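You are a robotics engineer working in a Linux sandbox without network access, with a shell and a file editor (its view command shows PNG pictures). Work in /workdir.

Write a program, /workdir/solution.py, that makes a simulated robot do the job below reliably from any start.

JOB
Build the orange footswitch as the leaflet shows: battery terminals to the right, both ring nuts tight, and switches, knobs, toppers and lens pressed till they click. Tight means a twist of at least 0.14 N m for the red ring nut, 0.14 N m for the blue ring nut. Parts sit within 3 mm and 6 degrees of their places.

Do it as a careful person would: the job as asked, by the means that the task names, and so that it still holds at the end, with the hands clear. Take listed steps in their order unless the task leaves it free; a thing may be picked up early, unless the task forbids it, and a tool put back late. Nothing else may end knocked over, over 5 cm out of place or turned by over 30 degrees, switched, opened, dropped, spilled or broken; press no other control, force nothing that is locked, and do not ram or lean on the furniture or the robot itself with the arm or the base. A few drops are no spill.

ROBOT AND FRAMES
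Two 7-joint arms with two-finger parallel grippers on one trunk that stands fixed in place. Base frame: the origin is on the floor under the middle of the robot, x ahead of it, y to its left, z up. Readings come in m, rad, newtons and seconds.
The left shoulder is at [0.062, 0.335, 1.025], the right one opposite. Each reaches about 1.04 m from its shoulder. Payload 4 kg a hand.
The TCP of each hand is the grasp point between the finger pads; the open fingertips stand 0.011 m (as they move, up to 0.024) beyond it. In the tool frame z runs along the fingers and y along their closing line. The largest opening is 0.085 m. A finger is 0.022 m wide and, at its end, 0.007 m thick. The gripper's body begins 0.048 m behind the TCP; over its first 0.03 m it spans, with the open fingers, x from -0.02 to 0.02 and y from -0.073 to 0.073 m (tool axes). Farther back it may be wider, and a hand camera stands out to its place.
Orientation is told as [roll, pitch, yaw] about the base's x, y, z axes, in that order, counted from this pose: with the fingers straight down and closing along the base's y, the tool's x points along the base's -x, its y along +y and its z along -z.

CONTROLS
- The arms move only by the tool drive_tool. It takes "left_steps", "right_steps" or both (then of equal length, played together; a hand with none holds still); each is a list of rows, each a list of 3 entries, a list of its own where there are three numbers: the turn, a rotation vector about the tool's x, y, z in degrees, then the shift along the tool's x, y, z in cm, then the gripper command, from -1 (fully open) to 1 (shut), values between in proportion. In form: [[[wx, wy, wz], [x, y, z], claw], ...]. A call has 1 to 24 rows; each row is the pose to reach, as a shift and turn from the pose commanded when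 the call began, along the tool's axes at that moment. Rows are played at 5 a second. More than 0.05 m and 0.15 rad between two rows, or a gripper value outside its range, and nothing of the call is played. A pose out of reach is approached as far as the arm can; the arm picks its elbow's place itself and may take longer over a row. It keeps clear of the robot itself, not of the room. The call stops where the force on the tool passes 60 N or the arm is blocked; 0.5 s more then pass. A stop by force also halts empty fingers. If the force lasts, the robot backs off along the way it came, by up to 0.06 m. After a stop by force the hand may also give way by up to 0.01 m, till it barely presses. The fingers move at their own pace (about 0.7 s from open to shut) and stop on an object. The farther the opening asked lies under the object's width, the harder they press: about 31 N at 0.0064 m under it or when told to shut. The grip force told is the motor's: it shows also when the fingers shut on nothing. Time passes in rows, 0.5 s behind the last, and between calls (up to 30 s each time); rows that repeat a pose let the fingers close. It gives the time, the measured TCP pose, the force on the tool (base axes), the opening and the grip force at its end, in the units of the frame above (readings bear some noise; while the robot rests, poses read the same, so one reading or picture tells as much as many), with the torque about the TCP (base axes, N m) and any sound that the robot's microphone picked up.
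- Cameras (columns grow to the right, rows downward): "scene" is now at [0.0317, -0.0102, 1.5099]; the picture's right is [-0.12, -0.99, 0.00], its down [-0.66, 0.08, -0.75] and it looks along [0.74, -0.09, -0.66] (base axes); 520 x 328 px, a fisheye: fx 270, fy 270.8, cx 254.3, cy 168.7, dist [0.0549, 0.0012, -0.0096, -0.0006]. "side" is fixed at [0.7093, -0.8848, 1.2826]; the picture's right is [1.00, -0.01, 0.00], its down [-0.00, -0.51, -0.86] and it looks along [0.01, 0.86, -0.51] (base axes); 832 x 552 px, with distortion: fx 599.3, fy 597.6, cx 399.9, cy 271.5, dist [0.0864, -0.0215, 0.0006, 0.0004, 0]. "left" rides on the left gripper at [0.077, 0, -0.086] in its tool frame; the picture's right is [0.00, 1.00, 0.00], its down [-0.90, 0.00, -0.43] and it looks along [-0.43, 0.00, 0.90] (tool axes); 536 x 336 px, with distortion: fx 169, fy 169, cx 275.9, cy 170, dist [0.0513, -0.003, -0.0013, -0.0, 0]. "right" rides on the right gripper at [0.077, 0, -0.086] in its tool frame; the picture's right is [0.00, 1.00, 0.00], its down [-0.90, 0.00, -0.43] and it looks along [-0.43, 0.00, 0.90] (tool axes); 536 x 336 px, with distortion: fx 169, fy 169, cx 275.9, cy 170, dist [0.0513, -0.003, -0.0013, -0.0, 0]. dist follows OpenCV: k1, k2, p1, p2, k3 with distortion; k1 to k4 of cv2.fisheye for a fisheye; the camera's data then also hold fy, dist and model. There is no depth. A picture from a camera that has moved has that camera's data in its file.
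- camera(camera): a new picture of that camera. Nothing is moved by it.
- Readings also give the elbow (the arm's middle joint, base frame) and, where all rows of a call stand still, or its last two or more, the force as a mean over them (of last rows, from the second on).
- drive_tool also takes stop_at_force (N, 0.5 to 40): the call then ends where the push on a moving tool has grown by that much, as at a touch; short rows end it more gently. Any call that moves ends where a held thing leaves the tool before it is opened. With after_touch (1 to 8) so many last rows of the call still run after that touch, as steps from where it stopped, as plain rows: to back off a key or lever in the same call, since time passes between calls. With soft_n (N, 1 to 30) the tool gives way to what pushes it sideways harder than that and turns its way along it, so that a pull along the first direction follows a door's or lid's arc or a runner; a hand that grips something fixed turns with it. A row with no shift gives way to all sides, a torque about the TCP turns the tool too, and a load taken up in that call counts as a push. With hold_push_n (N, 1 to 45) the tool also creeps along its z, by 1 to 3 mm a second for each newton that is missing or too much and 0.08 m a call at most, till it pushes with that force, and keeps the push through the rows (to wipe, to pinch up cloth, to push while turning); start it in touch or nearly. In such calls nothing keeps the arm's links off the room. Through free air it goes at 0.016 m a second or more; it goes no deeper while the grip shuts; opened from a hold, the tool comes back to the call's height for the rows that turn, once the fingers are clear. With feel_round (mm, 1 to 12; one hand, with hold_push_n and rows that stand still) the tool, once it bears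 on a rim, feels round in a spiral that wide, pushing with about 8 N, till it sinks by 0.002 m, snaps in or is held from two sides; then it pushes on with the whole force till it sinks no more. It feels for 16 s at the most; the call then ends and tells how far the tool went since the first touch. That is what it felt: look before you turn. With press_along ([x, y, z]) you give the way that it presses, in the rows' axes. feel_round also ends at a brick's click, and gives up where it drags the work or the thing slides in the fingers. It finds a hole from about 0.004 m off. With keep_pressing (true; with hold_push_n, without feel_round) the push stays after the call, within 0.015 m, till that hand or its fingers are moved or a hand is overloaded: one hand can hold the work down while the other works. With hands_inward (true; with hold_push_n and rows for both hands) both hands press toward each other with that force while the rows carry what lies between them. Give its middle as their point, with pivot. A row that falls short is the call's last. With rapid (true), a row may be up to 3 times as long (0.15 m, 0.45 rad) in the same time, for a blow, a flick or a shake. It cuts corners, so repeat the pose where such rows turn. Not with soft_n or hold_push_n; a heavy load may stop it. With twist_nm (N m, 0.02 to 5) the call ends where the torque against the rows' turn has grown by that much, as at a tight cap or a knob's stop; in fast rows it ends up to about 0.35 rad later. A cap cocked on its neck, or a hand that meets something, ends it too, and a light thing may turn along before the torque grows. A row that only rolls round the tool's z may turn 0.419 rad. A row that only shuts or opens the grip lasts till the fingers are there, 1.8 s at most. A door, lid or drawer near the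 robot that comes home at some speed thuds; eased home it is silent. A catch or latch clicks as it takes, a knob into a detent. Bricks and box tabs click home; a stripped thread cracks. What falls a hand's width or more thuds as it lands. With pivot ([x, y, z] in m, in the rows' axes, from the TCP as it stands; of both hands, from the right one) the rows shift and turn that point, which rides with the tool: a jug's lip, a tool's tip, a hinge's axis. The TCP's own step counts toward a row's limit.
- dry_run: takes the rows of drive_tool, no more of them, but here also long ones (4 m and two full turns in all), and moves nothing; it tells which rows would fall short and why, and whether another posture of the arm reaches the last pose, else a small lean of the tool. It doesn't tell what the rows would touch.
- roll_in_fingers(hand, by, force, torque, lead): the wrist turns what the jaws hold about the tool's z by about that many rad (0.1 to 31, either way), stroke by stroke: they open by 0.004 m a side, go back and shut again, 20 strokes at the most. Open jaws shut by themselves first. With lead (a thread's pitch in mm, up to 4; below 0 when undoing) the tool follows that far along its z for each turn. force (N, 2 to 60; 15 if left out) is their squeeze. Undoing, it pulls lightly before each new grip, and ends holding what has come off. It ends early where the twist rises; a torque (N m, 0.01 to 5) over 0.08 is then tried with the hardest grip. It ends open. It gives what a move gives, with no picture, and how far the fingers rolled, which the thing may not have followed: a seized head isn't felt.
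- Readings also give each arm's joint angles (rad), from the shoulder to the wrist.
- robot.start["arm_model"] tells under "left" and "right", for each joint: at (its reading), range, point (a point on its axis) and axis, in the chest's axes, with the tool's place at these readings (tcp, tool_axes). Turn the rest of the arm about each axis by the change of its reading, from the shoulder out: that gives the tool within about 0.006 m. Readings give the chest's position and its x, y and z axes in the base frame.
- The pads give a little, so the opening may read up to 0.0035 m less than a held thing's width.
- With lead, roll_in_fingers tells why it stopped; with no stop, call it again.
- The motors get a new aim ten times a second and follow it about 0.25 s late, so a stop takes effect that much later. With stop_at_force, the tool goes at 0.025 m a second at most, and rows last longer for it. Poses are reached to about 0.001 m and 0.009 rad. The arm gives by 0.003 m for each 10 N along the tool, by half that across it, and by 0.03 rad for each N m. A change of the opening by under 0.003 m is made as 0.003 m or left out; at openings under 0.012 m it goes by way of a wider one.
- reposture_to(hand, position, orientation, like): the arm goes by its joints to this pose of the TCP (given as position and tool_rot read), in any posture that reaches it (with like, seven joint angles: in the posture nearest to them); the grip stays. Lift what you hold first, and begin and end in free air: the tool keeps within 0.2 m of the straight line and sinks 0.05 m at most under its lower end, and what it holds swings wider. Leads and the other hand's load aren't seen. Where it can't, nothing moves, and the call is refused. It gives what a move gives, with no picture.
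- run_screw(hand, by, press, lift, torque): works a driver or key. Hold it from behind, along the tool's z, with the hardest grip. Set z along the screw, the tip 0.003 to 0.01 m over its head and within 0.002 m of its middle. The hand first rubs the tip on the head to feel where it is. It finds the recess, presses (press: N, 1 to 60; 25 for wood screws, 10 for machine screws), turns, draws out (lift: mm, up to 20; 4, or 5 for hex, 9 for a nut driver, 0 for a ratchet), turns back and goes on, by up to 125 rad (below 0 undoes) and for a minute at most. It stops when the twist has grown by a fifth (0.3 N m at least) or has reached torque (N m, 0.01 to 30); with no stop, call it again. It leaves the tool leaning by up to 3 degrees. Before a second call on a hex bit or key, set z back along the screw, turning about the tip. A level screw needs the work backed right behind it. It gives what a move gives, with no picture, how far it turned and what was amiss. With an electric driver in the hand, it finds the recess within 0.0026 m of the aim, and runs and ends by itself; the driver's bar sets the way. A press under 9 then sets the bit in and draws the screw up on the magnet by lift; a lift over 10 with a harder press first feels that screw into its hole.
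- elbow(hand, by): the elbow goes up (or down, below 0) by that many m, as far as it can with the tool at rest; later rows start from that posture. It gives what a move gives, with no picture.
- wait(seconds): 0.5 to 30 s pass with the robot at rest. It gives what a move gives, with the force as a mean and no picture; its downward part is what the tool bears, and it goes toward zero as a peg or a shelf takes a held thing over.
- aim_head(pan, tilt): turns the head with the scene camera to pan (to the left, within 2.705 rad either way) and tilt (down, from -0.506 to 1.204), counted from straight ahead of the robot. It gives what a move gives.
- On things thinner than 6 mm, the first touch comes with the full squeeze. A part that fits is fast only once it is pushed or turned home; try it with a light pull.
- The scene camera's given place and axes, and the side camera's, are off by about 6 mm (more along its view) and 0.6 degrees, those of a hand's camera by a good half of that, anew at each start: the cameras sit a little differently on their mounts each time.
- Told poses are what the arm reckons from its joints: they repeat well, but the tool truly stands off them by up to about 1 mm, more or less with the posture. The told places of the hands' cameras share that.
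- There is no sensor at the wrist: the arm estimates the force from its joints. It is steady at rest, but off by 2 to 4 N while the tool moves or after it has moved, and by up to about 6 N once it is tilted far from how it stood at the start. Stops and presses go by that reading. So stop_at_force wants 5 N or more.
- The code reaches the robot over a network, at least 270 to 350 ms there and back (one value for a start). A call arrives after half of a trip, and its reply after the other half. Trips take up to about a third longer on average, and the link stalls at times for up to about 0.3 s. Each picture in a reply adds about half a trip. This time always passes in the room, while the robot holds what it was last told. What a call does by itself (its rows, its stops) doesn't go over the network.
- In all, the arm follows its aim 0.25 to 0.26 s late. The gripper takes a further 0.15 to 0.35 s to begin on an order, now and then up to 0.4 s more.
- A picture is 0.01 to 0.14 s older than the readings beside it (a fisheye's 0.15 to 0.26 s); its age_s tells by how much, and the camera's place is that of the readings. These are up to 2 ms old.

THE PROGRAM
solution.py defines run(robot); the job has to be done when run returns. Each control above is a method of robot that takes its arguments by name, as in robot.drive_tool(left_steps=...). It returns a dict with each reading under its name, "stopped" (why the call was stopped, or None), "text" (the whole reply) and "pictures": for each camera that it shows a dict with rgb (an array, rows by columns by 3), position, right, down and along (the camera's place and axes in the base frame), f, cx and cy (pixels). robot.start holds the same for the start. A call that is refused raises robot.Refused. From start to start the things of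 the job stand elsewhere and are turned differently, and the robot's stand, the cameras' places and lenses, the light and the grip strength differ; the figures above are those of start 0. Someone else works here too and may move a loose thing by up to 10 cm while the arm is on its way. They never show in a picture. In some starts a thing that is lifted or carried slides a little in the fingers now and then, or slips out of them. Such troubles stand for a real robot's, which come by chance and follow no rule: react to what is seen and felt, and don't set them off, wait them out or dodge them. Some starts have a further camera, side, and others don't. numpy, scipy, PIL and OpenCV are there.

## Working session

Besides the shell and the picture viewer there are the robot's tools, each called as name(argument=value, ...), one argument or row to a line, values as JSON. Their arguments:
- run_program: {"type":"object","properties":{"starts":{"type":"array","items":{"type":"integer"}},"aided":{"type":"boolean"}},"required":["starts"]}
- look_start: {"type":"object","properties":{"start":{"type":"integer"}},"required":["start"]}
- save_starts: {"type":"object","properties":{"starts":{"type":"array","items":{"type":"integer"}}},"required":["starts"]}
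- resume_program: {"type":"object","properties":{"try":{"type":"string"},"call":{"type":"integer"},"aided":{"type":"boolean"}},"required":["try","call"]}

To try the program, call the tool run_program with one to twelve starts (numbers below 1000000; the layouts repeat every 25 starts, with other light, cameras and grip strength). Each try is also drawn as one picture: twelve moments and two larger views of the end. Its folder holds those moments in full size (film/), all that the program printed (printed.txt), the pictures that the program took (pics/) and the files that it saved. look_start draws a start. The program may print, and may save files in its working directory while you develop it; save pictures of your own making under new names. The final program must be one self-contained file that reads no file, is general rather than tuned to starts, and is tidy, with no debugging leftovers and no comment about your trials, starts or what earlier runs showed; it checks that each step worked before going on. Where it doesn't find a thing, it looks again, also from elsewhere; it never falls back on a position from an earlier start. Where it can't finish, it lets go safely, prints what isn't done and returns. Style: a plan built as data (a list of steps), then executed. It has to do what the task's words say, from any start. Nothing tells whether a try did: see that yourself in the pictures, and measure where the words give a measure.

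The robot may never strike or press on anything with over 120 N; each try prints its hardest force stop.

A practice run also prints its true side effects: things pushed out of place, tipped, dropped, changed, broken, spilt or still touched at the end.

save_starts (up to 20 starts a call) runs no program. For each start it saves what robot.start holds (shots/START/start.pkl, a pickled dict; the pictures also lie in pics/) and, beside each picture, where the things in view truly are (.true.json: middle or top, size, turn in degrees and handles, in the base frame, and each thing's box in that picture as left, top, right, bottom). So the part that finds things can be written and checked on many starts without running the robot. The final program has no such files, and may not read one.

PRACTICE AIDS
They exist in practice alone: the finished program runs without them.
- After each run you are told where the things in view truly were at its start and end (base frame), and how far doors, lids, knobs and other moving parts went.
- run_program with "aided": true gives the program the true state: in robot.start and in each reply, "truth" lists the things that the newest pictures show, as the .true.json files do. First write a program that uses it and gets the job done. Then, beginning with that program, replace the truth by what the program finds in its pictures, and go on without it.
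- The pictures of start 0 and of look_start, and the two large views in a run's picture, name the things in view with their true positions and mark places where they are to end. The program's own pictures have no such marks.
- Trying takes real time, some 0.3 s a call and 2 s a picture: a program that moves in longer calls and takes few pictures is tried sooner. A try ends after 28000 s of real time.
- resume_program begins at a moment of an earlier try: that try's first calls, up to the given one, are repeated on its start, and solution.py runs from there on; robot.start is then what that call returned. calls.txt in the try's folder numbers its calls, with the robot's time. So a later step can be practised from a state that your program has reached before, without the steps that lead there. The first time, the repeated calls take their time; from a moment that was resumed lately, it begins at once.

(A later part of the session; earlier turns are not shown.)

```bash
cd /workdir/runs; free -m; cat /sys/fs/cgroup/memory.max /sys/fs/cgroup/memory.events 2>/dev/null; f(){ cut -c1-300 | sed 's/the force on the tool changed.*/TOUCH/; s/approached as far as the arm can//; s/_steps//; s/(1 is at the shoulder)//; s/hand out of reach//'; }; grep -a -A14 "^22[5] \|^224 " 018_start110/replies.txt | f | head -24; sed -n '/===== 3/,/===== 4/p' 018_start110/log.txt | cut -c1-150
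```

```text
               total        used        free      shared  buff/cache   available
Mem:            3984         363        3589          13         260        3621
Swap:              0           0           0
225  left=22 |t 521.2 [0.6977, 0.2765, 0.8885] [-0.019, 0.061, 2.871] [0.5, -0.7, 0.9] [0.03, 0.25, 0.2] 0.0851 0.1
226  left=4 |t 522.9 [0.6814, 0.2998, 0.8917] [-0.003, 0.0, 3.138] [0.4, -1.2, -0.4] [0.16, 0.1, -0.02] 0.0851 0.1
227  right=19 |t 528.0 [0.8467, 0.0182, 0.8374] [-0.122, 0.653, -2.34] [-1.2, -0.5, -0.6] [0.08, -0.05, -0.08] 0.0686 0.1
  view 55 right (0.846,0.018,0.838) 226/37/-7
229  right=3 |t 530.1 [0.8459, 0.0178, 0.8339] [-0.115, 0.658, -2.335] [-0.1, -0.9, -0.3] [0.27, 0.16, -0.01] 0.0686 0.0
230  right=9 stop_at_force=10 |t 532.8 [0.8432, 0.0206, 0.7878] [-0.115, 0.658, -2.335] [-1.3, -0.8, 0.1] [0.04, 0.16, 0.03] 0.0686 0.1
231  right=1 |t 534.8 [0.8432, 0.0208, 0.7893] [-0.117, 0.658, -2.335] [-1.0, -0.9, 0.0] [-0.03, 0.16, -0.12] 0.0581 42.3
232  right=3 stop_at_force=20 |t 536.2 [0.8446, 0.02, 0.8072] [-0.115, 0.661, -2.335] [-1.2, -0.1, 1.4] [-0.17, -0.04, -0.38] 0.0581 5.1
233  right=18 |t 541.4 [0.5936, -0.0684, 0.8365] [0.058, 0.752, -1.516] [-17.1, 0.3, 37.3] [-0.29, -1.02, -0.27] 0.062 41.4
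234 elbow hand=right by=0.2 |t 543.3 [0.5941, -0.0682, 0.8366] [0.057, 0.756, -1.517] [-17.6, -0.3, 36.7] [-0.14, -1.02, -0.19] 0.062 41.7 right , : row 1
235  right=1 |t 544.4 [0.5943, -0.0682, 0.8363] [0.063, 0.756, -1.513] [-18.9, 0.0, 39.3] [-0.16, -1.09, -0.19] 0.062 41.8
  view 56 right (0.594,-0.068,0.837) 273/43/4
237  right=1 |t 546.3 [0.5947, -0.0697, 0.8362] [0.082, 0.78, -1.496] [-5.2, -2.8, 2.8] [0.08, -0.05, -0.27] 0.062 41.9 stops so far: 1, the hardest at 69 N stopped in row 1 (right hand): the force on the tool passed its limit at 69 N (the readings are from after the stop); the commanded pose 
238  right=1 |t 547.5 [0.5947, -0.0694, 0.8362] [0.082, 0.782, -1.496] [-4.4, -2.3, 2.5] [0.1, -0.09, -0.29] 0.062 41.7 stops so far: 1, the hardest at 69 N
239  right=17 |t 551.8 [0.844, 0.0221, 0.8146] [-0.118, 0.656, -2.335] [-1.5, 0.9, -2.4] [-0.03, -0.07, -0.26] 0.0617 40.5 stops so far: 1, the hardest at 69 N
===== 3 card call 187 clock 423.9 real 500 cpu 27
examine card 2 0.71 (0.6815,0.1094,0.7660) up [-0.  0.  1.] yaw -90
   TRUE circuit card [ 0.5 -0.6  0.2] tilt 0 0.0 yaw -90.0 -90.0 [0.765, 0.797]
examine card 3 0.73 (0.6815,0.1091,0.7660) up [-0.  0.  1.] yaw -90
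   TRUE circuit card [ 0.5 -0.9  0.2] tilt 0 0.0 yaw -90.0 -90.0 [0.765, 0.797]
plan cost 0.5 34.8 False
move right (0.681,0.105,0.784) 270/14/0 (0.696,-0.105,0.800) 270/14/0
hover 0.79 (0.6815,0.1091,0.7660) up [-0.  0.  1.] yaw -90 [ 0. -0.  0.]
grip 43.9 [ 0.  0. -0.] [ 0.  -0.4  0. ]
in hand 0.57 0.58 [-0.8  0.1  0.2] [-0.   0.3 -0. ] 43.9
   truth circuit card [-0.7 -1.   1.5] tilt 1 0.2 yaw -90.0 -90.0
plate [0.3 0.9] -0.1 0.89
above [ 0.2 -0.1 12.6] allowed 4.0 [ 0.4 -0.7  1.2] False
touch [-0.   0.5  0.7] allowed 4.0 [-0.4 -0.8  2.9] False
plate [ 0.  -0.7] 0.12 0.72
mounted 0.67 0.69 [ 0.5  0.2 -0.5] [-0.1  0.1 -0. ]
   TRUE circuit card [-0.7 -1.9  0.6] tilt 0 0.0 yaw -90.0 -90.2 [0.781, 0.813]
===== 4 cover call 213 clock 483.8 real 569 cpu 29
```

```bash
cd /workdir/runs; c(){ sed -n "/===== $2 /,/===== $3/p" $1/log.txt | grep -av "survey\|^plate\|^above\|^hover 0.[6-9]\|plan cost\|^seek.*False" | cut -c1-140 | sed 's/examine [a-z ]*/ex /; s/TRUE [a-z ]*/T /; s/truth [a-z ]*/t /'; }; c 018_start305 5 end | head -60; echo; echo 330; c 018_start330 5 end | head -24; grep -a "survey washer\|^washer" 018_start330/log.txt | head -12
```

```text
===== 5 washer call 328 clock 734.5 real 891 cpu 51
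ex 2 0.95 (0.7850,-0.3693,0.7667) up [-0.  0.  1.] yaw 1
   T [-1.   0.7  0.7] tilt 0 0.0 yaw -90.0 1.4 [0.765, 0.767]
move right (0.783,-0.369,0.784) 166/7/0 (0.694,-0.030,0.826) 120/7/0
grip 26.0 [0.1 0.  0. ] [ 0. -1.  0.]
Setback injected at (0.756,-0.267,0.824) 166/7/0
Setback with the washer: the washer slipped in the fingers
ex 2 0.96 (0.7590,-0.2678,0.7587) up [-0.  0.  1.] yaw 4
   T [-1.   1.2  0.7] tilt 0 0.0 yaw -75.0 4.4 [0.757, 0.759]
move right (0.759,-0.268,0.782) 289/0/0 (0.695,-0.032,0.824) 315/0/0
grip 26.8 [-0. -0.  0.] [0. 1. 0.]
in hand 0.49 0.5 [-0.1 -0.1  0.5] [0.  0.5 0. ] 26.8
   t [-0.9  0.9 -0.1] tilt 2 0.7 yaw -50.0 29.9
touch [0.3 0.2 0.5] allowed 5.1 [-0.9 -0.8  1.2] False
mounted 0.86 0.87 [-0.1 -0.3 -0.3] [ 1.6 -1.1  0.4]
   T [-1.   0.   0.5] tilt 0 0.0 yaw -50.0 -89.9 [0.8, 0.802]
===== 6 washer call 392 clock 863.7 real 1028 cpu 57
ex 2 0.96 (0.7853,-0.2896,0.7667) up [-0.  0.  1.] yaw 3
   T [-0.7  0.4  0.7] tilt 0 0.0 yaw -90.0 3.3 [0.765, 0.767]
move right (0.783,-0.290,0.784) 198/7/0 (0.696,-0.170,0.826) 285/7/0
grip 25.5 [-0.1  0.  -0. ] [ 0.  -0.3  0. ]
Setback injected at (0.740,-0.230,0.824) 198/7/0
Setback with the washer: the washer slipped in the fingers
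seek washer [ 0.7  -0.17  0.76] (0.7406,-0.2081,0.7658) up [-0.16  0.24  0.96] yaw 1
ex 2 0.81 (0.7429,-0.2115,0.7621) up [-0.18  0.19  0.96] yaw 1
   T [-0.1  0.5  0.1] tilt 15 15.3 yaw -100.0 0.8 [0.756, 0.767]
ex 3 0.82 (0.7428,-0.2114,0.7621) up [-0.19  0.17  0.97] yaw 1
   T [-0.2  0.6  0.1] tilt 15 14.8 yaw -100.0 1.3 [0.756, 0.767]
Setback with the washer: no way to move the washer was found
seek washer [ 0.74 -0.21  0.76] (0.5512,-0.4355,0.7667) up [-0.  0.  1.] yaw -2
ex 2 0.0 False
seek washer [ 0.7  -0.58  0.76] (0.7395,-0.2187,0.7677) up [-0.  0.  1.] yaw 1
ex 2 0.79 (0.7427,-0.2114,0.7622) up [-0.22  0.2   0.96] yaw 4
   T [-0.3  0.6  0.2] tilt 15 17.2 yaw -100.0 4.4 [0.756, 0.767]
ex 3 0.8 (0.7427,-0.2113,0.7621) up [-0.21  0.2   0.96] yaw 5
   T [-0.3  0.7  0.1] tilt 15 16.9 yaw -100.0 5.0 [0.756, 0.767]
Setback with the washer: no way to move the washer was found
ex 2 0.8 (0.7428,-0.2114,0.7622) up [-0.22  0.2   0.96] yaw -1
   T [-0.2  0.6  0.2] tilt 15 17.2 yaw -100.0 -1.1 [0.756, 0.767]
ex 3 0.81 (0.7427,-0.2114,0.7621) up [-0.25  0.16  0.96] yaw -8
   T [-0.3  0.6  0.1] tilt 15 17.1 yaw -100.0 -8.4 [0.756, 0.767]
Setback with the washer: no way to move the washer was found
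ex 2 0.8 (0.7427,-0.2115,0.7621) up [-0.24  0.16  0.96] yaw -11
   T [-0.3  0.5  0.1] tilt 15 16.9 yaw -100.0 -10.8 [0.756, 0.767]
ex 3 0.81 (0.7427,-0.2114,0.7619) up [-0.23  0.17  0.96] yaw -6
   T [-0.3  0.6 -0.1] tilt 15 16.7 yaw -100.0 -6.1 [0.756, 0.767]
Setback with the washer: no way to move the washer was found
seek washer [ 0.74 -0.21  0.76] (0.7458,-0.2125,0.7677) up [-0.  0.  1.] yaw -1
ex 2 0.75 (0.7427,-0.2115,0.7624) up [-0.2   0.21  0.96] yaw 2
   T [-0.3  0.5  0.4] tilt 15 17.0 yaw -100.0 2.4 [0.756, 0.767]
ex 3 0.77 (0.7425,-0.2115,0.7621) up [-0.22  0.2   0.95] yaw 2
   T [-0.5  0.5  0.1] tilt 15 17.3 yaw -100.0 2.1 [0.756, 0.767]
move right (0.742,-0.215,0.788) 179/1/-12 (0.700,-0.170,0.826) 330/14/0
wrong width 0.0
ex 2 0.75 (0.7439,-0.2123,0.7619) up [-0.2   0.2   0.96] yaw 3
   T [-1.1  0.7  0.9] tilt 15 16.6 yaw -100.0 3.0 [0.756, 0.767]
ex 3 0.77 (0.7438,-0.2123,0.7617) up [-0.23  0.17  0.96] yaw -2
   T [-1.2  0.7  0.7] tilt 15 16.6 yaw -100.0 -2.2 [0.756, 0.767]
Setback with the washer: no way to move the washer was found
===== end call 607 clock 1321.0 real 1432 cpu 87

330
===== 5 washer call 410 clock 918.8 real 1200 cpu 74
Setback with the washer: the washer isn't to be found
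Setback with the washer: the washer isn't to be found
seek washer [ 0.56 -0.58  0.76] (0.4872,-0.4413,0.7667) up [-0.  0.  1.] yaw -3
ex 2 0.0 False
Setback with the washer: the washer isn't to be found
seek washer [ 0.56 -0.1   0.76] (0.4893,-0.1489,0.7667) up [-0.  0.  1.] yaw -2
ex 2 0.0 False
seek washer [0.7  0.38 0.76] (0.5672,0.3305,0.7652) up [0.16 0.36 0.92] yaw -2
ex 2 0.37 (0.5672,0.3305,0.7467) up [-0.  0.  1.] yaw 0
   T [-218.8  620.5  -19.3] tilt 0 0.0 yaw -90.0 0.0 [0.765, 0.767]
ex 3 0.38 (0.5672,0.3305,0.7467) up [-0.  0.  1.] yaw 0
   T [-218.8  620.5  -19.3] tilt 0 0.0 yaw -90.0 0.0 [0.765, 0.767]
Setback with the washer: the washer isn't to be found
seek washer [ 0.56 -0.1   0.76] (0.4893,-0.1513,0.7667) up [-0.  0.  1.] yaw -4
ex 2 0.0 False
seek washer [0.7  0.38 0.76] (0.5634,0.3276,0.7638) up [0.22 0.41 0.88] yaw 2
ex 2 0.39 (0.5645,0.3212,0.7467) up [-0.  0.  1.] yaw 1
   T [-221.5  611.2  -19.3] tilt 0 0.0 yaw -90.0 1.3 [0.765, 0.767]
ex 3 0.39 (0.5644,0.3211,0.7467) up [-0.  0.  1.] yaw -1
   T [-221.6  611.1  -19.3] tilt 0 0.0 yaw -90.0 -0.6 [0.765, 0.767]
Setback with the washer: the washer isn't to be found
seek washer [ 0.56 -0.1   0.76] (0.4895,-0.1513,0.7667) up [-0.  0.  1.] yaw -4
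ex 2 0.0 False
washer (0.5492,-0.6291,0.7667) up [-0.  0.  1.] yaw 2
washer False
  survey washer False
  survey washer False
  survey washer False
  survey washer False
  survey washer False
  survey washer False
  survey washer False
  survey washer False
  survey washer False
  survey washer False
```

```bash
cd /workdir/dev; ls; wc -l src/*; cat src/10_base.py src/15_shapes.py
```

```text
ML.pkl
MR.pkl
a.png
b.png
build.py
cal1.py
cal2.py
cal3.py
cal4.py
dbg1.py
det1.py
det2.py
det3.py
ds.py
e1.py
e2.py
e3.py
e4.py
e5.py
ed.py
g1.py
g2.py
geo.py
kin.py
lf.py
lib0.py
lib1.py
look1.py
look2.py
look3.py
look4.py
look5.py
look6.py
m0.png
m1.png
m2.png
mk.sh
mont.py
nv.py
old
p1.txt
p2.txt
pl1.py
pl2.py
q.py
side1.py
src
sum.sh
t_dev.py
t_survey.py
truth.py
truth.txt
tune1.py
tune2.py
tune3.py
tune4.py
vt.py
x_r.pkl
  103 src/10_base.py
   97 src/15_shapes.py
  331 src/20_vision.py
  279 src/25_scene.py
  219 src/30_arm.py
  187 src/40_planner.py
   40 src/50_plan.py
  209 src/60_bench.py
  144 src/70_porter.py
  199 src/80_builder.py
   12 src/90_main.py
 1820 total
import collections
import functools
import itertools
import re

import cv2
import numpy as np
from scipy.optimize import linear_sum_assignment, linprog
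from scipy.spatial import ConvexHull
from scipy.spatial.transform import Rotation

# ------------------------------------------------------------------ geometry

MM = 0.001
DEG = np.pi / 180
EX, EY, EZ = np.eye(3)
HANDS = ("left", "right")


def unit(v):
    return np.asarray(v, float) / (np.linalg.norm(v, axis=-1, keepdims=True) + 1e-12)


def turn(w):
    """Rotation matrix of a rotation vector."""
    return cv2.Rodrigues(np.asarray(w, float))[0]


def turn_of(R):
    return Rotation.from_matrix(R).as_rotvec()


def angle(a, b):
    return float(np.arccos(np.clip(unit(a) @ unit(b), -1, 1)))


def wrap(a, period=2 * np.pi):
    return (a + period / 2) % period - period / 2


def swing(a, b):
    """Rotation vector of the shortest turn from direction a to direction b."""
    axis = np.cross(a, b)
    if np.linalg.norm(axis) < 1e-9:
        axis = np.cross(a, EX if abs(unit(a)[0]) < 0.9 else EY)
    return unit(axis) * angle(a, b)


def pose(p=(0, 0, 0), R=None):
    T = np.eye(4)
    T[:3, 3] = p
    if R is not None:
        T[:3, :3] = R
    return T


def inv(T):
    return pose(-T[:3, :3].T @ T[:3, 3], T[:3, :3].T)


def apply(T, X):
    return np.asarray(X) @ T[:3, :3].T + T[:3, 3]


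def shifted(T, d):
    return pose(T[:3, 3] + d, T[:3, :3])


def nudged(T, x):
    """T shifted by x[:3] and turned about its own origin by x[3:6], both in the outer frame."""
    return pose(T[:3, 3] + x[:3], turn(x[3:6]) @ T[:3, :3])


def spun(a):
    return pose(R=turn(a * EZ))


def heading(v):
    return float(np.arctan2(v[1], v[0]))


def box(x, y, z):
    """Corners of a box; each side is a length or a (from, to) pair, in mm."""
    spans = [s if np.ndim(s) else (-s / 2, s / 2) for s in (x, y, z)]
    return np.array(list(itertools.product(*spans)), float) * MM


def barrel(*rings, at=(0, 0), sides=24):
    """Corners of a body of revolution about z; each ring is (diameter, height), in mm."""
    a = np.arange(sides) * 2 * np.pi / sides
    return np.vstack([np.c_[at[0] + d / 2 * np.cos(a), at[1] + d / 2 * np.sin(a), np.full(sides, z)]
                      for d, z in rings]) * MM


def skin(corners, spacing):
    """Points on the surface of a convex body, about `spacing` apart."""
    points = [corners]
    for a, b, c in corners[ConvexHull(corners).simplices]:
        n = int(np.ceil(np.linalg.norm([b - a, c - a, c - b], axis=1).max() / spacing * 1.5))
        u, v = np.array([(i, j) for i in range(n + 1) for j in range(n + 1 - i)]).T[..., None] / n
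        points.append(a + u * (b - a) + v * (c - a))
    points = np.vstack(points)
    return points[np.unique(np.round(points / spacing), axis=0, return_index=True)[1]]


# ------------------------------------------------------------------ the shapes of things (mm)

class Piece:
    """A convex piece of a thing. It has a colour, or is known by its fine detail ("busy"), or is neither."""

    def __init__(self, corners, colour=None, bore=0):
        self.corners, self.colour, self.bore = corners, colour, bore


class Kind:
    """A rigid shape, upright as it goes into the footswitch, with its origin `middle` over its foot.

    It looks the same after each of `spins` turns about its z. `rests` are the ways it can lie, each
    given by the direction in it that then points up. It counts as upright unless
    another rest scores better by `steady`. Some things are supplied on a `stand`.
    """

    def __init__(self, pieces, middle=0.0, spins=1, rests=(EZ,), steady=0.02, stand=()):
        self.middle, self.spins, self.steady = middle * MM, spins, steady
        self.rests = [unit(up) for up in rests]
        self.stand = [corners - self.middle * EZ for corners in stand]
        self.pieces = [Piece(p.corners - self.middle * EZ, p.colour, p.bore) for p in pieces]
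        self.colour = pieces[0].colour
        self.corners = np.vstack([p.corners for p in self.pieces])
        self.radius = np.linalg.norm(self.corners, axis=1).max()
        self.bores = [[barrel((p.bore, z / MM)) for z in (p.corners[:, 2].min(), p.corners[:, 2].max())]
                      if p.bore else [] for p in self.pieces]

    def skin(self):
        return np.vstack([skin(p.corners, max(2 * MM, self.radius / 25)) for p in self.pieces])

    def apart(self, P, Q):
        """The angle between two poses of the shape, leaving out the turns that make no difference."""
        M = P[:3, :3].T @ Q[:3, :3]
        spin = np.arctan2(M[1, 0] - M[0, 1], M[0, 0] + M[1, 1])
        return np.hypot(angle(M[:, 2], EZ), wrap(spin, 2 * np.pi / self.spins))

    def lowest(self, R):
        return (self.corners @ R[2]).min()


def leaning(degrees):
    return np.array([np.sin(degrees * DEG), 0, np.cos(degrees * DEG)])


def spot(diameter, z, at=(0, 0)):
    return barrel((diameter, z), (diameter, z + 0.05), at=at, sides=12)


def switch(colour):
    return Kind([Piece(box(20.5, 20.5, (0, 18.5)), colour), Piece(box(20.5, 20.5, (18.5, 20.5))),
                 Piece(barrel((11.5, 20.5), (11.5, 35), sides=12), "busy"),
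                 Piece(barrel((9, 35), (9, 50), sides=12), "busy")], 10.25, 4, (EZ, EX))


def nut(colour):
    return Kind([Piece(barrel((23.7, 0), (23.7, 8)), colour, bore=12)], 4, 24, (EZ, EX))


def topper(colour):
    return Kind([Piece(barrel((21.6, 8), (21.6, 10.5), (20, 11.5)), colour), Piece(barrel((20, 0), (20, 8)), colour),
                 Piece(spot(11, -0.05), "recess")], 6, 24, (EZ, -EZ, leaning(80)))


SHAFTS = [(-28, 8), (0, 8), (28, 8)]
BUSHINGS = {"red": (-68, 0), "blue": (68, 0)}
LED = (0, -14)

BATTERY = Kind([Piece(np.vstack([box((-24.3, 21.4), 26, (1, 15)), box((-23, 20.5), 23.5, (0, 16.4))]), "green"),
                Piece(box((9.3, 21.4), 25.6, (16.4, 16.45)), "cap"), Piece(box((21.4, 24.5), 19, (5, 12)))],
               8.5, 1, (EZ, -EZ, EY, -EY, EX))
CARD = Kind([Piece(box(86, 44, (0, 1.6)), "green"), Piece(barrel((5.5, 1.6), (5.5, 27), at=LED, sides=8))]
            + [Piece(barrel((16, 1.6), (16, 13), at=at, sides=12), "busy") for at in SHAFTS]
            + [Piece(barrel((6, 13), (6, 32), at=at, sides=8)) for at in SHAFTS], 0.8,
            stand=[box((x - 4, x + 4), 57, (-8, 0)) for x in (-20, 20)])
COVER = Kind([Piece(np.vstack([box(185, 56.6, (0, 36)), box(182, 53.6, (38.2, 38.3)), box(179, 50.6, (38.9, 39))]), "orange"),
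              Piece(spot(6.5, 39, LED), "hole")]
             + [Piece(spot(7.5, 39, at), "hole") for at in SHAFTS]
             + [Piece(spot(13, 39, at), "hole") for at in BUSHINGS.values()], 19.5, 1, (EZ, EY, -EY, -EZ), 0.1)
LID = Kind(COVER.pieces[:1])
WASHER = Kind([Piece(barrel((27, 0), (27, 2)), "white", bore=13)], 1, 24, stand=[box(8, 32, (-8, 0))])
KNOB = Kind([Piece(barrel((19, 0), (19, 16), (17, 18)), "dark"), Piece(barrel((13.4, 18), (13.4, 18.05)), "cap")],
            9, 24, (EZ, -EZ, EX))
LENS = Kind([Piece(barrel((11.8, 0), (12.6, 9), (11, 11), (7, 12.4), (2, 13)), "yellow")],
            6.3, 24, (EZ, EX, leaning(117)))
PLATE = Kind([Piece(box((x - 14, x + 14), 28, (4, 21)), colour) for colour, (x, _) in BUSHINGS.items()])

# Fixed things around the plate, in its frame: x to the right, y away from the robot, z over the board.
TABLE_DROP, STAND_HEIGHT = 12 * MM, 8 * MM
BOARD = box((-405, 400), (-148, 132), (-12, 0))
FIXTURES = ([box(206, 72, (0, 3))] + [piece.corners for piece in PLATE.pieces]
            + [box(sorted((76 * side, 115 * side)), 96, (0, 9)) for side in (1, -1)]
            + [box(sorted((12 * side, 27 * side)), 33, (0, 13)) for side in (1, -1)]
            + [barrel((8, 0), (8, 31 if y < 0 else 24), at=(x, y), sides=8) for x in (-36, 36) for y in (-14.5, 14.5)])
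```

```bash
cd /workdir/dev; cat src/20_vision.py
```

```text
# ------------------------------------------------------------------ the gripper

_LOOK = np.arcsin(0.4303)
MOUNT = pose([0.077, 0, -0.0864], np.array([[0, 1, 0], [-np.cos(_LOOK), 0, -np.sin(_LOOK)],
                                            [-np.sin(_LOOK), 0, np.cos(_LOOK)]]).T)
WIDEST = 0.085


def tip_depth(width):
    """How far the fingertips stand beyond the TCP at this opening."""
    return np.sqrt(0.05715 ** 2 - (width / 2 - 0.0055) ** 2) - 0.0329


def finger_bodies(width):
    """Convex bodies that enclose the two fingers and the palm, in the tool frame."""
    w, tip = width / 2 / MM, tip_depth(width) / MM
    one = [box(22, (w, w + 7.5), (tip - 38, tip)),
           box(16, (w, w + 15), (tip - 45, tip - 12)),
           np.vstack([box(36, (w + 1, w + 22), (tip - 52, tip - 37)), box(39, (6, 22), (-85, -75)),
                      box(28, (w + 20, w + 32), (tip - 62, tip - 45)), box(28, (30, 64), (-95, -65))])]
    return one + [b * [1, -1, 1] for b in one] + [box(40, 76, (-95, -48))]


def pads(width):
    """The two finger pads as a shape in the tool frame; only their inner edges and tips show clearly."""
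    w, tip = width / 2 / MM + 0.1, tip_depth(width) / MM + 0.9
    a = np.radians([0, 30, 60, 90])
    corner = np.c_[5.7 + 5.3 * np.cos(a), tip - 5.3 + 5.3 * np.sin(a)]
    x, z = np.vstack([[[11, tip - 25]], corner, corner[::-1] * [-1, 1], [[-11, tip - 25]]]).T
    kind = Kind([Piece(np.vstack([np.c_[x, np.full(10, side * y), z] for y in (w, w + 6)]) * MM, "finger")
                 for side in (1, -1)])

    def clear(P):
        x, y, z = (P / MM).T
        return (z > tip - 24) & ((abs(y) < w + 0.01) & (x < 10.9) | (z > tip - 5.4) & (x > 5.6))

    return kind, clear


# ------------------------------------------------------------------ pictures

BENCH_HEIGHT = 0.757
BOARD_COLOUR = np.array([0.90, 0.73, 0.55])
# Hue from, hue to (degrees) and least saturation, once the board has been balanced to BOARD_COLOUR.
HUES = {"red": (-25, 16, 0.36), "orange": (13, 28, 0.55), "yellow": (38, 65, 0.52),
        "green": (62, 160, 0.17), "teal": (160, 198, 0.25), "blue": (196, 325, 0.24)}
DETAILS = {"cap", "hole", "busy", "recess"}


def ramp(x, at, width):
    return np.clip((x - at) / width + 0.5, 0, 1)


def likeness(rgb, colour):
    """How well each pixel fits the named colour, from 0 to 1."""
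    hsv = cv2.cvtColor(np.asarray(rgb, np.float32).reshape(1, -1, 3), cv2.COLOR_RGB2HSV)
    hue, sat, val = np.moveaxis(hsv.reshape(rgb.shape), -1, 0)
    if colour == "dark":
        return ramp(-val, -0.39, 0.16) * ramp(-sat * val, -0.17, 0.06)
    if colour in ("finger", "hole"):
        return ramp(-val, -0.55, 0.45)
    if colour in ("white", "cap"):
        return ramp(-sat, -0.24, 0.14) * ramp(val, 0.55, 0.2)
    low, high, least = HUES[colour]
    # Shaded sides take on the board's tint: blue turns a dull purple, red turns brown.
    if colour == "blue":
        least = np.interp(hue, (235, 260), (least, 0.11))
    if colour == "red":
        high, least = np.interp(val, (0.3, 0.5), (21, high)), np.interp(wrap(hue, 360), (14, 19), (least, 0.58))
    off = np.abs(wrap(hue - (low + high) / 2, 360))
    return ramp(-off, -(high - low) / 2, 6) * ramp(sat, least, 0.14) * ramp(val, 0.07, 0.06)


def fill(image, points, value):
    """Paints the convex hull of the points."""
    hull = cv2.convexHull(np.clip(points, -4000, 4000).astype(np.float32))
    cv2.fillConvexPoly(image, np.round(hull * 8).astype(np.int32), value, shift=3)
    return image


def disc(radius):
    return cv2.getStructuringElement(cv2.MORPH_ELLIPSE, (2 * radius + 1,) * 2)


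class Camera:
    """What is known of a hand camera: its true place on the tool and how it renders the board."""

    def __init__(self):
        self.mount, self.board = MOUNT, BOARD_COLOUR * 0.85


class View:
    """A picture of a hand camera, freed of lens distortion and balanced on the board's colour."""

    def __init__(self, picture, camera, width):
        self.camera, self.width = camera, width
        self.focal = np.array([picture["f"], picture.get("fy", picture["f"])])
        self.centre = np.array([picture["cx"], picture["cy"]])
        axes = np.array([picture["right"], picture["down"], picture["along"]]).T
        self.tool = pose(picture["position"], turn(turn_of(axes))) @ inv(MOUNT)
        raw = np.asarray(picture["rgb"], np.float32) / 255
        self.size = np.array(raw.shape[1::-1])
        K = np.vstack([np.c_[np.diag(self.focal), self.centre], EZ])
        source = cv2.initUndistortRectifyMap(K, np.array(picture.get("dist", np.zeros(5)), float), None, K,
                                             tuple(self.size.tolist()), cv2.CV_32FC2)[0]
        raw = np.clip(cv2.remap(raw, source, None, cv2.INTER_CUBIC, borderMode=cv2.BORDER_REPLICATE), 0, 1)
        self.framed = ((source > 2) & (source < self.size - 3)).all(-1)
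        self.free = self.framed & ~self.paint(finger_bodies(width), inv(camera.mount), 3)
        self.balance(raw)
        self.rgb = (raw * (BOARD_COLOUR / camera.board)).astype(np.float32)
        self.maps = {}

    @property
    def eye(self):
        return self.tool @ self.camera.mount

    def balance(self, raw):
        hue, sat, val = np.moveaxis(cv2.cvtColor(raw, cv2.COLOR_RGB2HSV), -1, 0)
        rows, cols = np.mgrid[2:self.size[1]:4, 2:self.size[0]:4].reshape(2, -1)
        x = self.on_level(np.c_[cols, rows], BENCH_HEIGHT)[:, 0]
        tan = ((hue > 18) & (hue < 48) & (sat > 0.2) & (sat < 0.55) & (val > 0.25) & self.free)[rows, cols]
        colours = raw[rows, cols][tan & (x > 0.55) & (x < 0.83)]
        if len(colours) > 150:
            unclipped = colours[colours[:, 0] < 0.98]
            tints = unclipped if len(unclipped) > 60 else colours
            self.camera.board = np.median(tints / tints[:, 1:2], 0) * np.percentile(colours[:, 1], 60)

    def pixels(self, C):
        """Pixels of points given in the camera's frame."""
        return C[..., :2] / np.maximum(C[..., 2:], 0.004) * self.focal + self.centre

    def project(self, X):
        return self.pixels(apply(inv(self.eye), X))

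    def on_level(self, uv, z):
        eye = self.eye
        rays = np.c_[(uv - self.centre) / self.focal, np.ones(len(uv))] @ eye[:3, :3].T
        return eye[:3, 3] + rays * ((z - eye[2, 3]) / np.minimum(rays[:, 2], -1e-3))[:, None]

    def at(self, image, uv):
        """The image's values at these pixels; zero outside it."""
        inside = ((uv > -0.5) & (uv < self.size - 0.5)).all(-1)
        cols, rows = np.moveaxis(np.round(np.where(inside[..., None], uv, 0)).astype(int), -1, 0)
        return image[rows, cols] * inside

    def paint(self, bodies, place, grow):
        """Mask of convex bodies whose frame has this place in the camera's frame."""
        mask = np.zeros(self.size[::-1], np.uint8)
        for corners in bodies:
            fill(mask, self.pixels(apply(place, corners)), 1)
        return cv2.dilate(mask, disc(grow)) > 0

    def map(self, colour):
        """Each pixel's likeness to a colour, to fine detail ("busy"), or to a dark recess in red or blue."""
        if colour not in self.maps:
            smooth = cv2.GaussianBlur(self.rgb, (0, 0), 0.6)
            if colour == "busy":
                level = np.log(smooth.max(-1) + 0.1)
                slope = np.hypot(cv2.Sobel(level, -1, 1, 0), cv2.Sobel(level, -1, 0, 1)) / 8
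                self.maps[colour] = ramp(cv2.blur(slope, (3, 3)), 0.05, 0.06)
            elif colour == "recess":
                coloured = np.maximum(self.map("red"), self.map("blue"))
                level = smooth.max(-1) * coloured
                filled = cv2.morphologyEx(level, cv2.MORPH_CLOSE, disc(6))
                self.maps[colour] = cv2.dilate(ramp(1 - level / (filled + 0.02), 0.14, 0.16), disc(1)) * coloured
            else:
                self.maps[colour] = likeness(smooth, colour)
        return self.maps[colour]

    def sample(self, uv):
        return cv2.remap(self.rgb, uv.astype(np.float32), None, cv2.INTER_LINEAR, borderMode=cv2.BORDER_REPLICATE)


# ------------------------------------------------------------------ matching shapes to pictures

class Sight:
    """How a shape should appear in a view. `place` is its pose in the camera's frame.

    Only the pixels in `free` count, and only the points of the shape that `clear` accepts.
    """

    def __init__(self, view, kind, place, free, clear=None):
        self.view, self.kind, self.place, self.free, self.clear = view, kind, place, free, clear
        self.colours = [None] + [{"recess": kind.colour, "busy": None, "hole": None}.get(p.colour, p.colour)
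                                 for p in kind.pieces]

    def pixels(self, P):
        return self.view.pixels(apply(self.place, P))

    def draw(self):
        """The window that holds the shape, its magnification, and the number of the piece at each place."""
        view, pieces = self.view, self.kind.pieces
        outlines = [self.pixels(p.corners) for p in pieces]
        margin = 2 + 0.005 * view.focal[0] / max(self.place[2, 3], 0.05)
        corners = np.vstack(outlines)
        low = np.clip(corners.min(0) - margin, 0, view.size - 2).astype(int)
        high = np.clip(corners.max(0) + margin, low + 2, view.size).astype(int)
        zoom = int(np.clip(150 // (high - low).max(), 1, 4))
        labels = np.zeros((high - low)[::-1] * zoom, np.uint8)
        eye = inv(self.place)[2, 3]

        def distance(n):
            z = pieces[n].corners[:, 2]
            return max(z.min() - eye, eye - z.max(), 0)

        def inset(uv):
            uv = (uv - low + 0.5) * zoom - 0.5
            outward = uv - uv.mean(0)
            return uv - 0.45 * outward / (np.linalg.norm(outward, axis=1, keepdims=True) + 1e-9)

        for n in sorted(range(len(pieces)), key=distance, reverse=True):
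            fill(labels, inset(outlines[n]), n + 1)
            if pieces[n].bore:
                near, far = (fill(np.zeros_like(labels), inset(self.pixels(ring)), 1) for ring in self.kind.bores[n])
                labels[(near & far) > 0] = 0
        return np.s_[low[1]:high[1], low[0]:high[0]], zoom, labels

    def tally(self):
        """Areas in pixels: where drawing and picture share the shape's colour, where either has it,
        where details are drawn, and where they are found."""
        window, _, labels = self.draw()
        free, own = self.free[window], self.kind.colour

        def share(chosen):
            image = cv2.LUT(labels, np.r_[chosen, np.zeros(256 - len(chosen))].astype(np.float32))
            return cv2.resize(image, free.shape[::-1], interpolation=cv2.INTER_AREA)

        drawn = cv2.GaussianBlur(share([c == own for c in self.colours]), (3, 3), 0.6) * free
        seen = self.view.map(own)[window] * free
        sums = np.array([(drawn * seen).sum(), (drawn ** 2 + seen ** 2 - drawn * seen).sum(), 0, 0])
        for detail in {p.colour for p in self.kind.pieces} & DETAILS:
            drawn = share([False] + [p.colour == detail for p in self.kind.pieces]) * free
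            sums[2:] += drawn.sum(), (drawn * self.view.map(detail)[window]).sum()
        return sums

    def rim(self, corners, spacing=1.5):
        """Points along the outline of a convex body, with their pixels and outward normals."""
        uv = self.pixels(corners)
        first = cv2.convexHull(uv.astype(np.float32), returnPoints=False)[:, 0]
        second = np.roll(first, -1)
        sides = uv[second] - uv[first]
        lengths = np.linalg.norm(sides, axis=1) + 1e-9
        ends = np.cumsum(np.minimum(lengths, 600))
        along = np.arange(spacing / 2, ends[-1], max(spacing, ends[-1] / 250))
        k = np.searchsorted(ends, along)
        t = 1 - (ends[k] - along) / np.minimum(lengths, 600)[k]
        P = corners[first[k]] + t[:, None] * (corners[second[k]] - corners[first[k]])
        return P, self.pixels(P), np.c_[sides[k, 1], -sides[k, 0]] / lengths[k, None]

    def borders(self):
        """Yields the visible borders of each colour: the colour, points, pixels, and normals out of it."""
        window, zoom, labels = self.draw()
        low, colours = np.array([window[1].start, window[0].start]), np.array(self.colours, object)

        def label(uv):
            cols, rows = np.clip(np.round((uv - low + 0.5) * zoom - 0.5), 0, np.array(labels.shape[::-1]) - 1).astype(int).T
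            return labels[rows, cols]

        for n, piece in enumerate(self.kind.pieces):
            for corners, sense in [(piece.corners, 1)] + [(ring, -1) for ring in self.kind.bores[n]]:
                P, uv, normal = self.rim(corners)
                normal = normal * sense
                inner, outer = label(uv - normal), label(uv + normal)
                keep = (inner == n + 1) & (colours[inner] != colours[outer]) & (apply(self.place, P)[:, 2] > 0.02)
                keep &= self.view.at(self.free, uv + 2 * normal) & self.view.at(self.free, uv - 2 * normal)
                if self.clear:
                    keep &= self.clear(P)
                if self.colours[n + 1] is None:
                    colour, normal, keep = self.kind.colour, -normal, keep & (colours[outer] == self.kind.colour)
                else:
                    colour = self.colours[n + 1]
                if keep.any():
                    yield colour, P[keep], uv[keep], normal[keep]

    def match(self, reach):
        """Seeks each border in the picture, up to `reach` pixels off.

        Returns a row of point, pixel and normal for each find, and how many points were tried.
        """
        steps = np.arange(-reach - 2.5, reach + 2.6, 0.5)
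        k = np.arange(5, len(steps) - 5)
        finds, tried = [np.zeros((0, 7))], 0
        for colour, P, uv, normal in self.borders():
            profile = self.view.sample(uv[:, None] + steps[:, None] * normal[:, None])
            sums = np.cumsum(np.c_[np.zeros(len(P)), likeness(profile, colour)], 1)
            drop = ((sums[:, k] - sums[:, k - 4]) - (sums[:, k + 5] - sums[:, k + 1])) / 4
            best = np.argmax(drop * (1 - 0.3 * (steps[k] / reach) ** 2), 1)
            rows, near = np.arange(len(P)), k[best][:, None] + np.arange(-3, 4)
            slope = ((profile[rows[:, None], near + 1] - profile[rows[:, None], near - 1]) ** 2).sum(-1)
            weight = slope ** 2 * np.array([0.2, 0.6, 1, 1, 1, 0.6, 0.2]) + 1e-12
            edge = uv + ((weight * steps[near]).sum(1) / weight.sum(1))[:, None] * normal
            finds.append(np.c_[P, edge, normal][(drop[rows, best] > 0.4) & self.view.at(self.free, edge)])
            tried += len(P)
        return np.vstack(finds), tried


def score(sights):
    """How well the pictures show the shape: about 0.9 for a match, 0 for nothing."""
    shared, either, detailed, found = sum(sight.tally() for sight in sights) + np.zeros(4)
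    return shared / (either + 10) + 0.2 * (found - 0.4 * detailed) / (detailed + 0.02 * either + 1)


def fit(sights, spread, reaches=(5, 3, 2), worth=np.inf):
    """Finds the numbers x for which the borders of sights(x) lie on the pictures' edges.

    `spread` tells how far each number may be from zero, and all edges together count as `worth`
    measurements at most. Returns x and the share of the borders that lies on an edge.
    """
    spread = np.asarray(spread, float)
    x, share = np.zeros(len(spread)), 0.0
    for reach in reaches:
        finds, tried = zip(*[sight.match(reach) for sight in sights(x)])
        if sum(map(len, finds)) < 8:
            return x, 0.0

        def misses(x):
            return np.concatenate([((sight.pixels(f[:, :3]) - f[:, 3:5]) * f[:, 5:]).sum(1)
                                   for sight, f in zip(sights(x), finds)])

        r = misses(x)
        J = np.stack([(misses(x + 1e-5 * e) - r) / 1e-5 for e in np.eye(len(x))], 1)
        step = np.zeros(len(x))
        for _ in range(6):
            weight = min(worth / len(r), 1) / (1 + ((r + J @ step) / (0.25 * reach)) ** 2)
            step = -np.linalg.solve(J.T @ (J * weight[:, None]) + np.diag(spread ** -2),
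                                    J.T @ (weight * r) + x / spread ** 2)
        x = x + step
        share = float((np.abs(r + J @ step) < 1.0).sum() / sum(tried))
    return x, share
```

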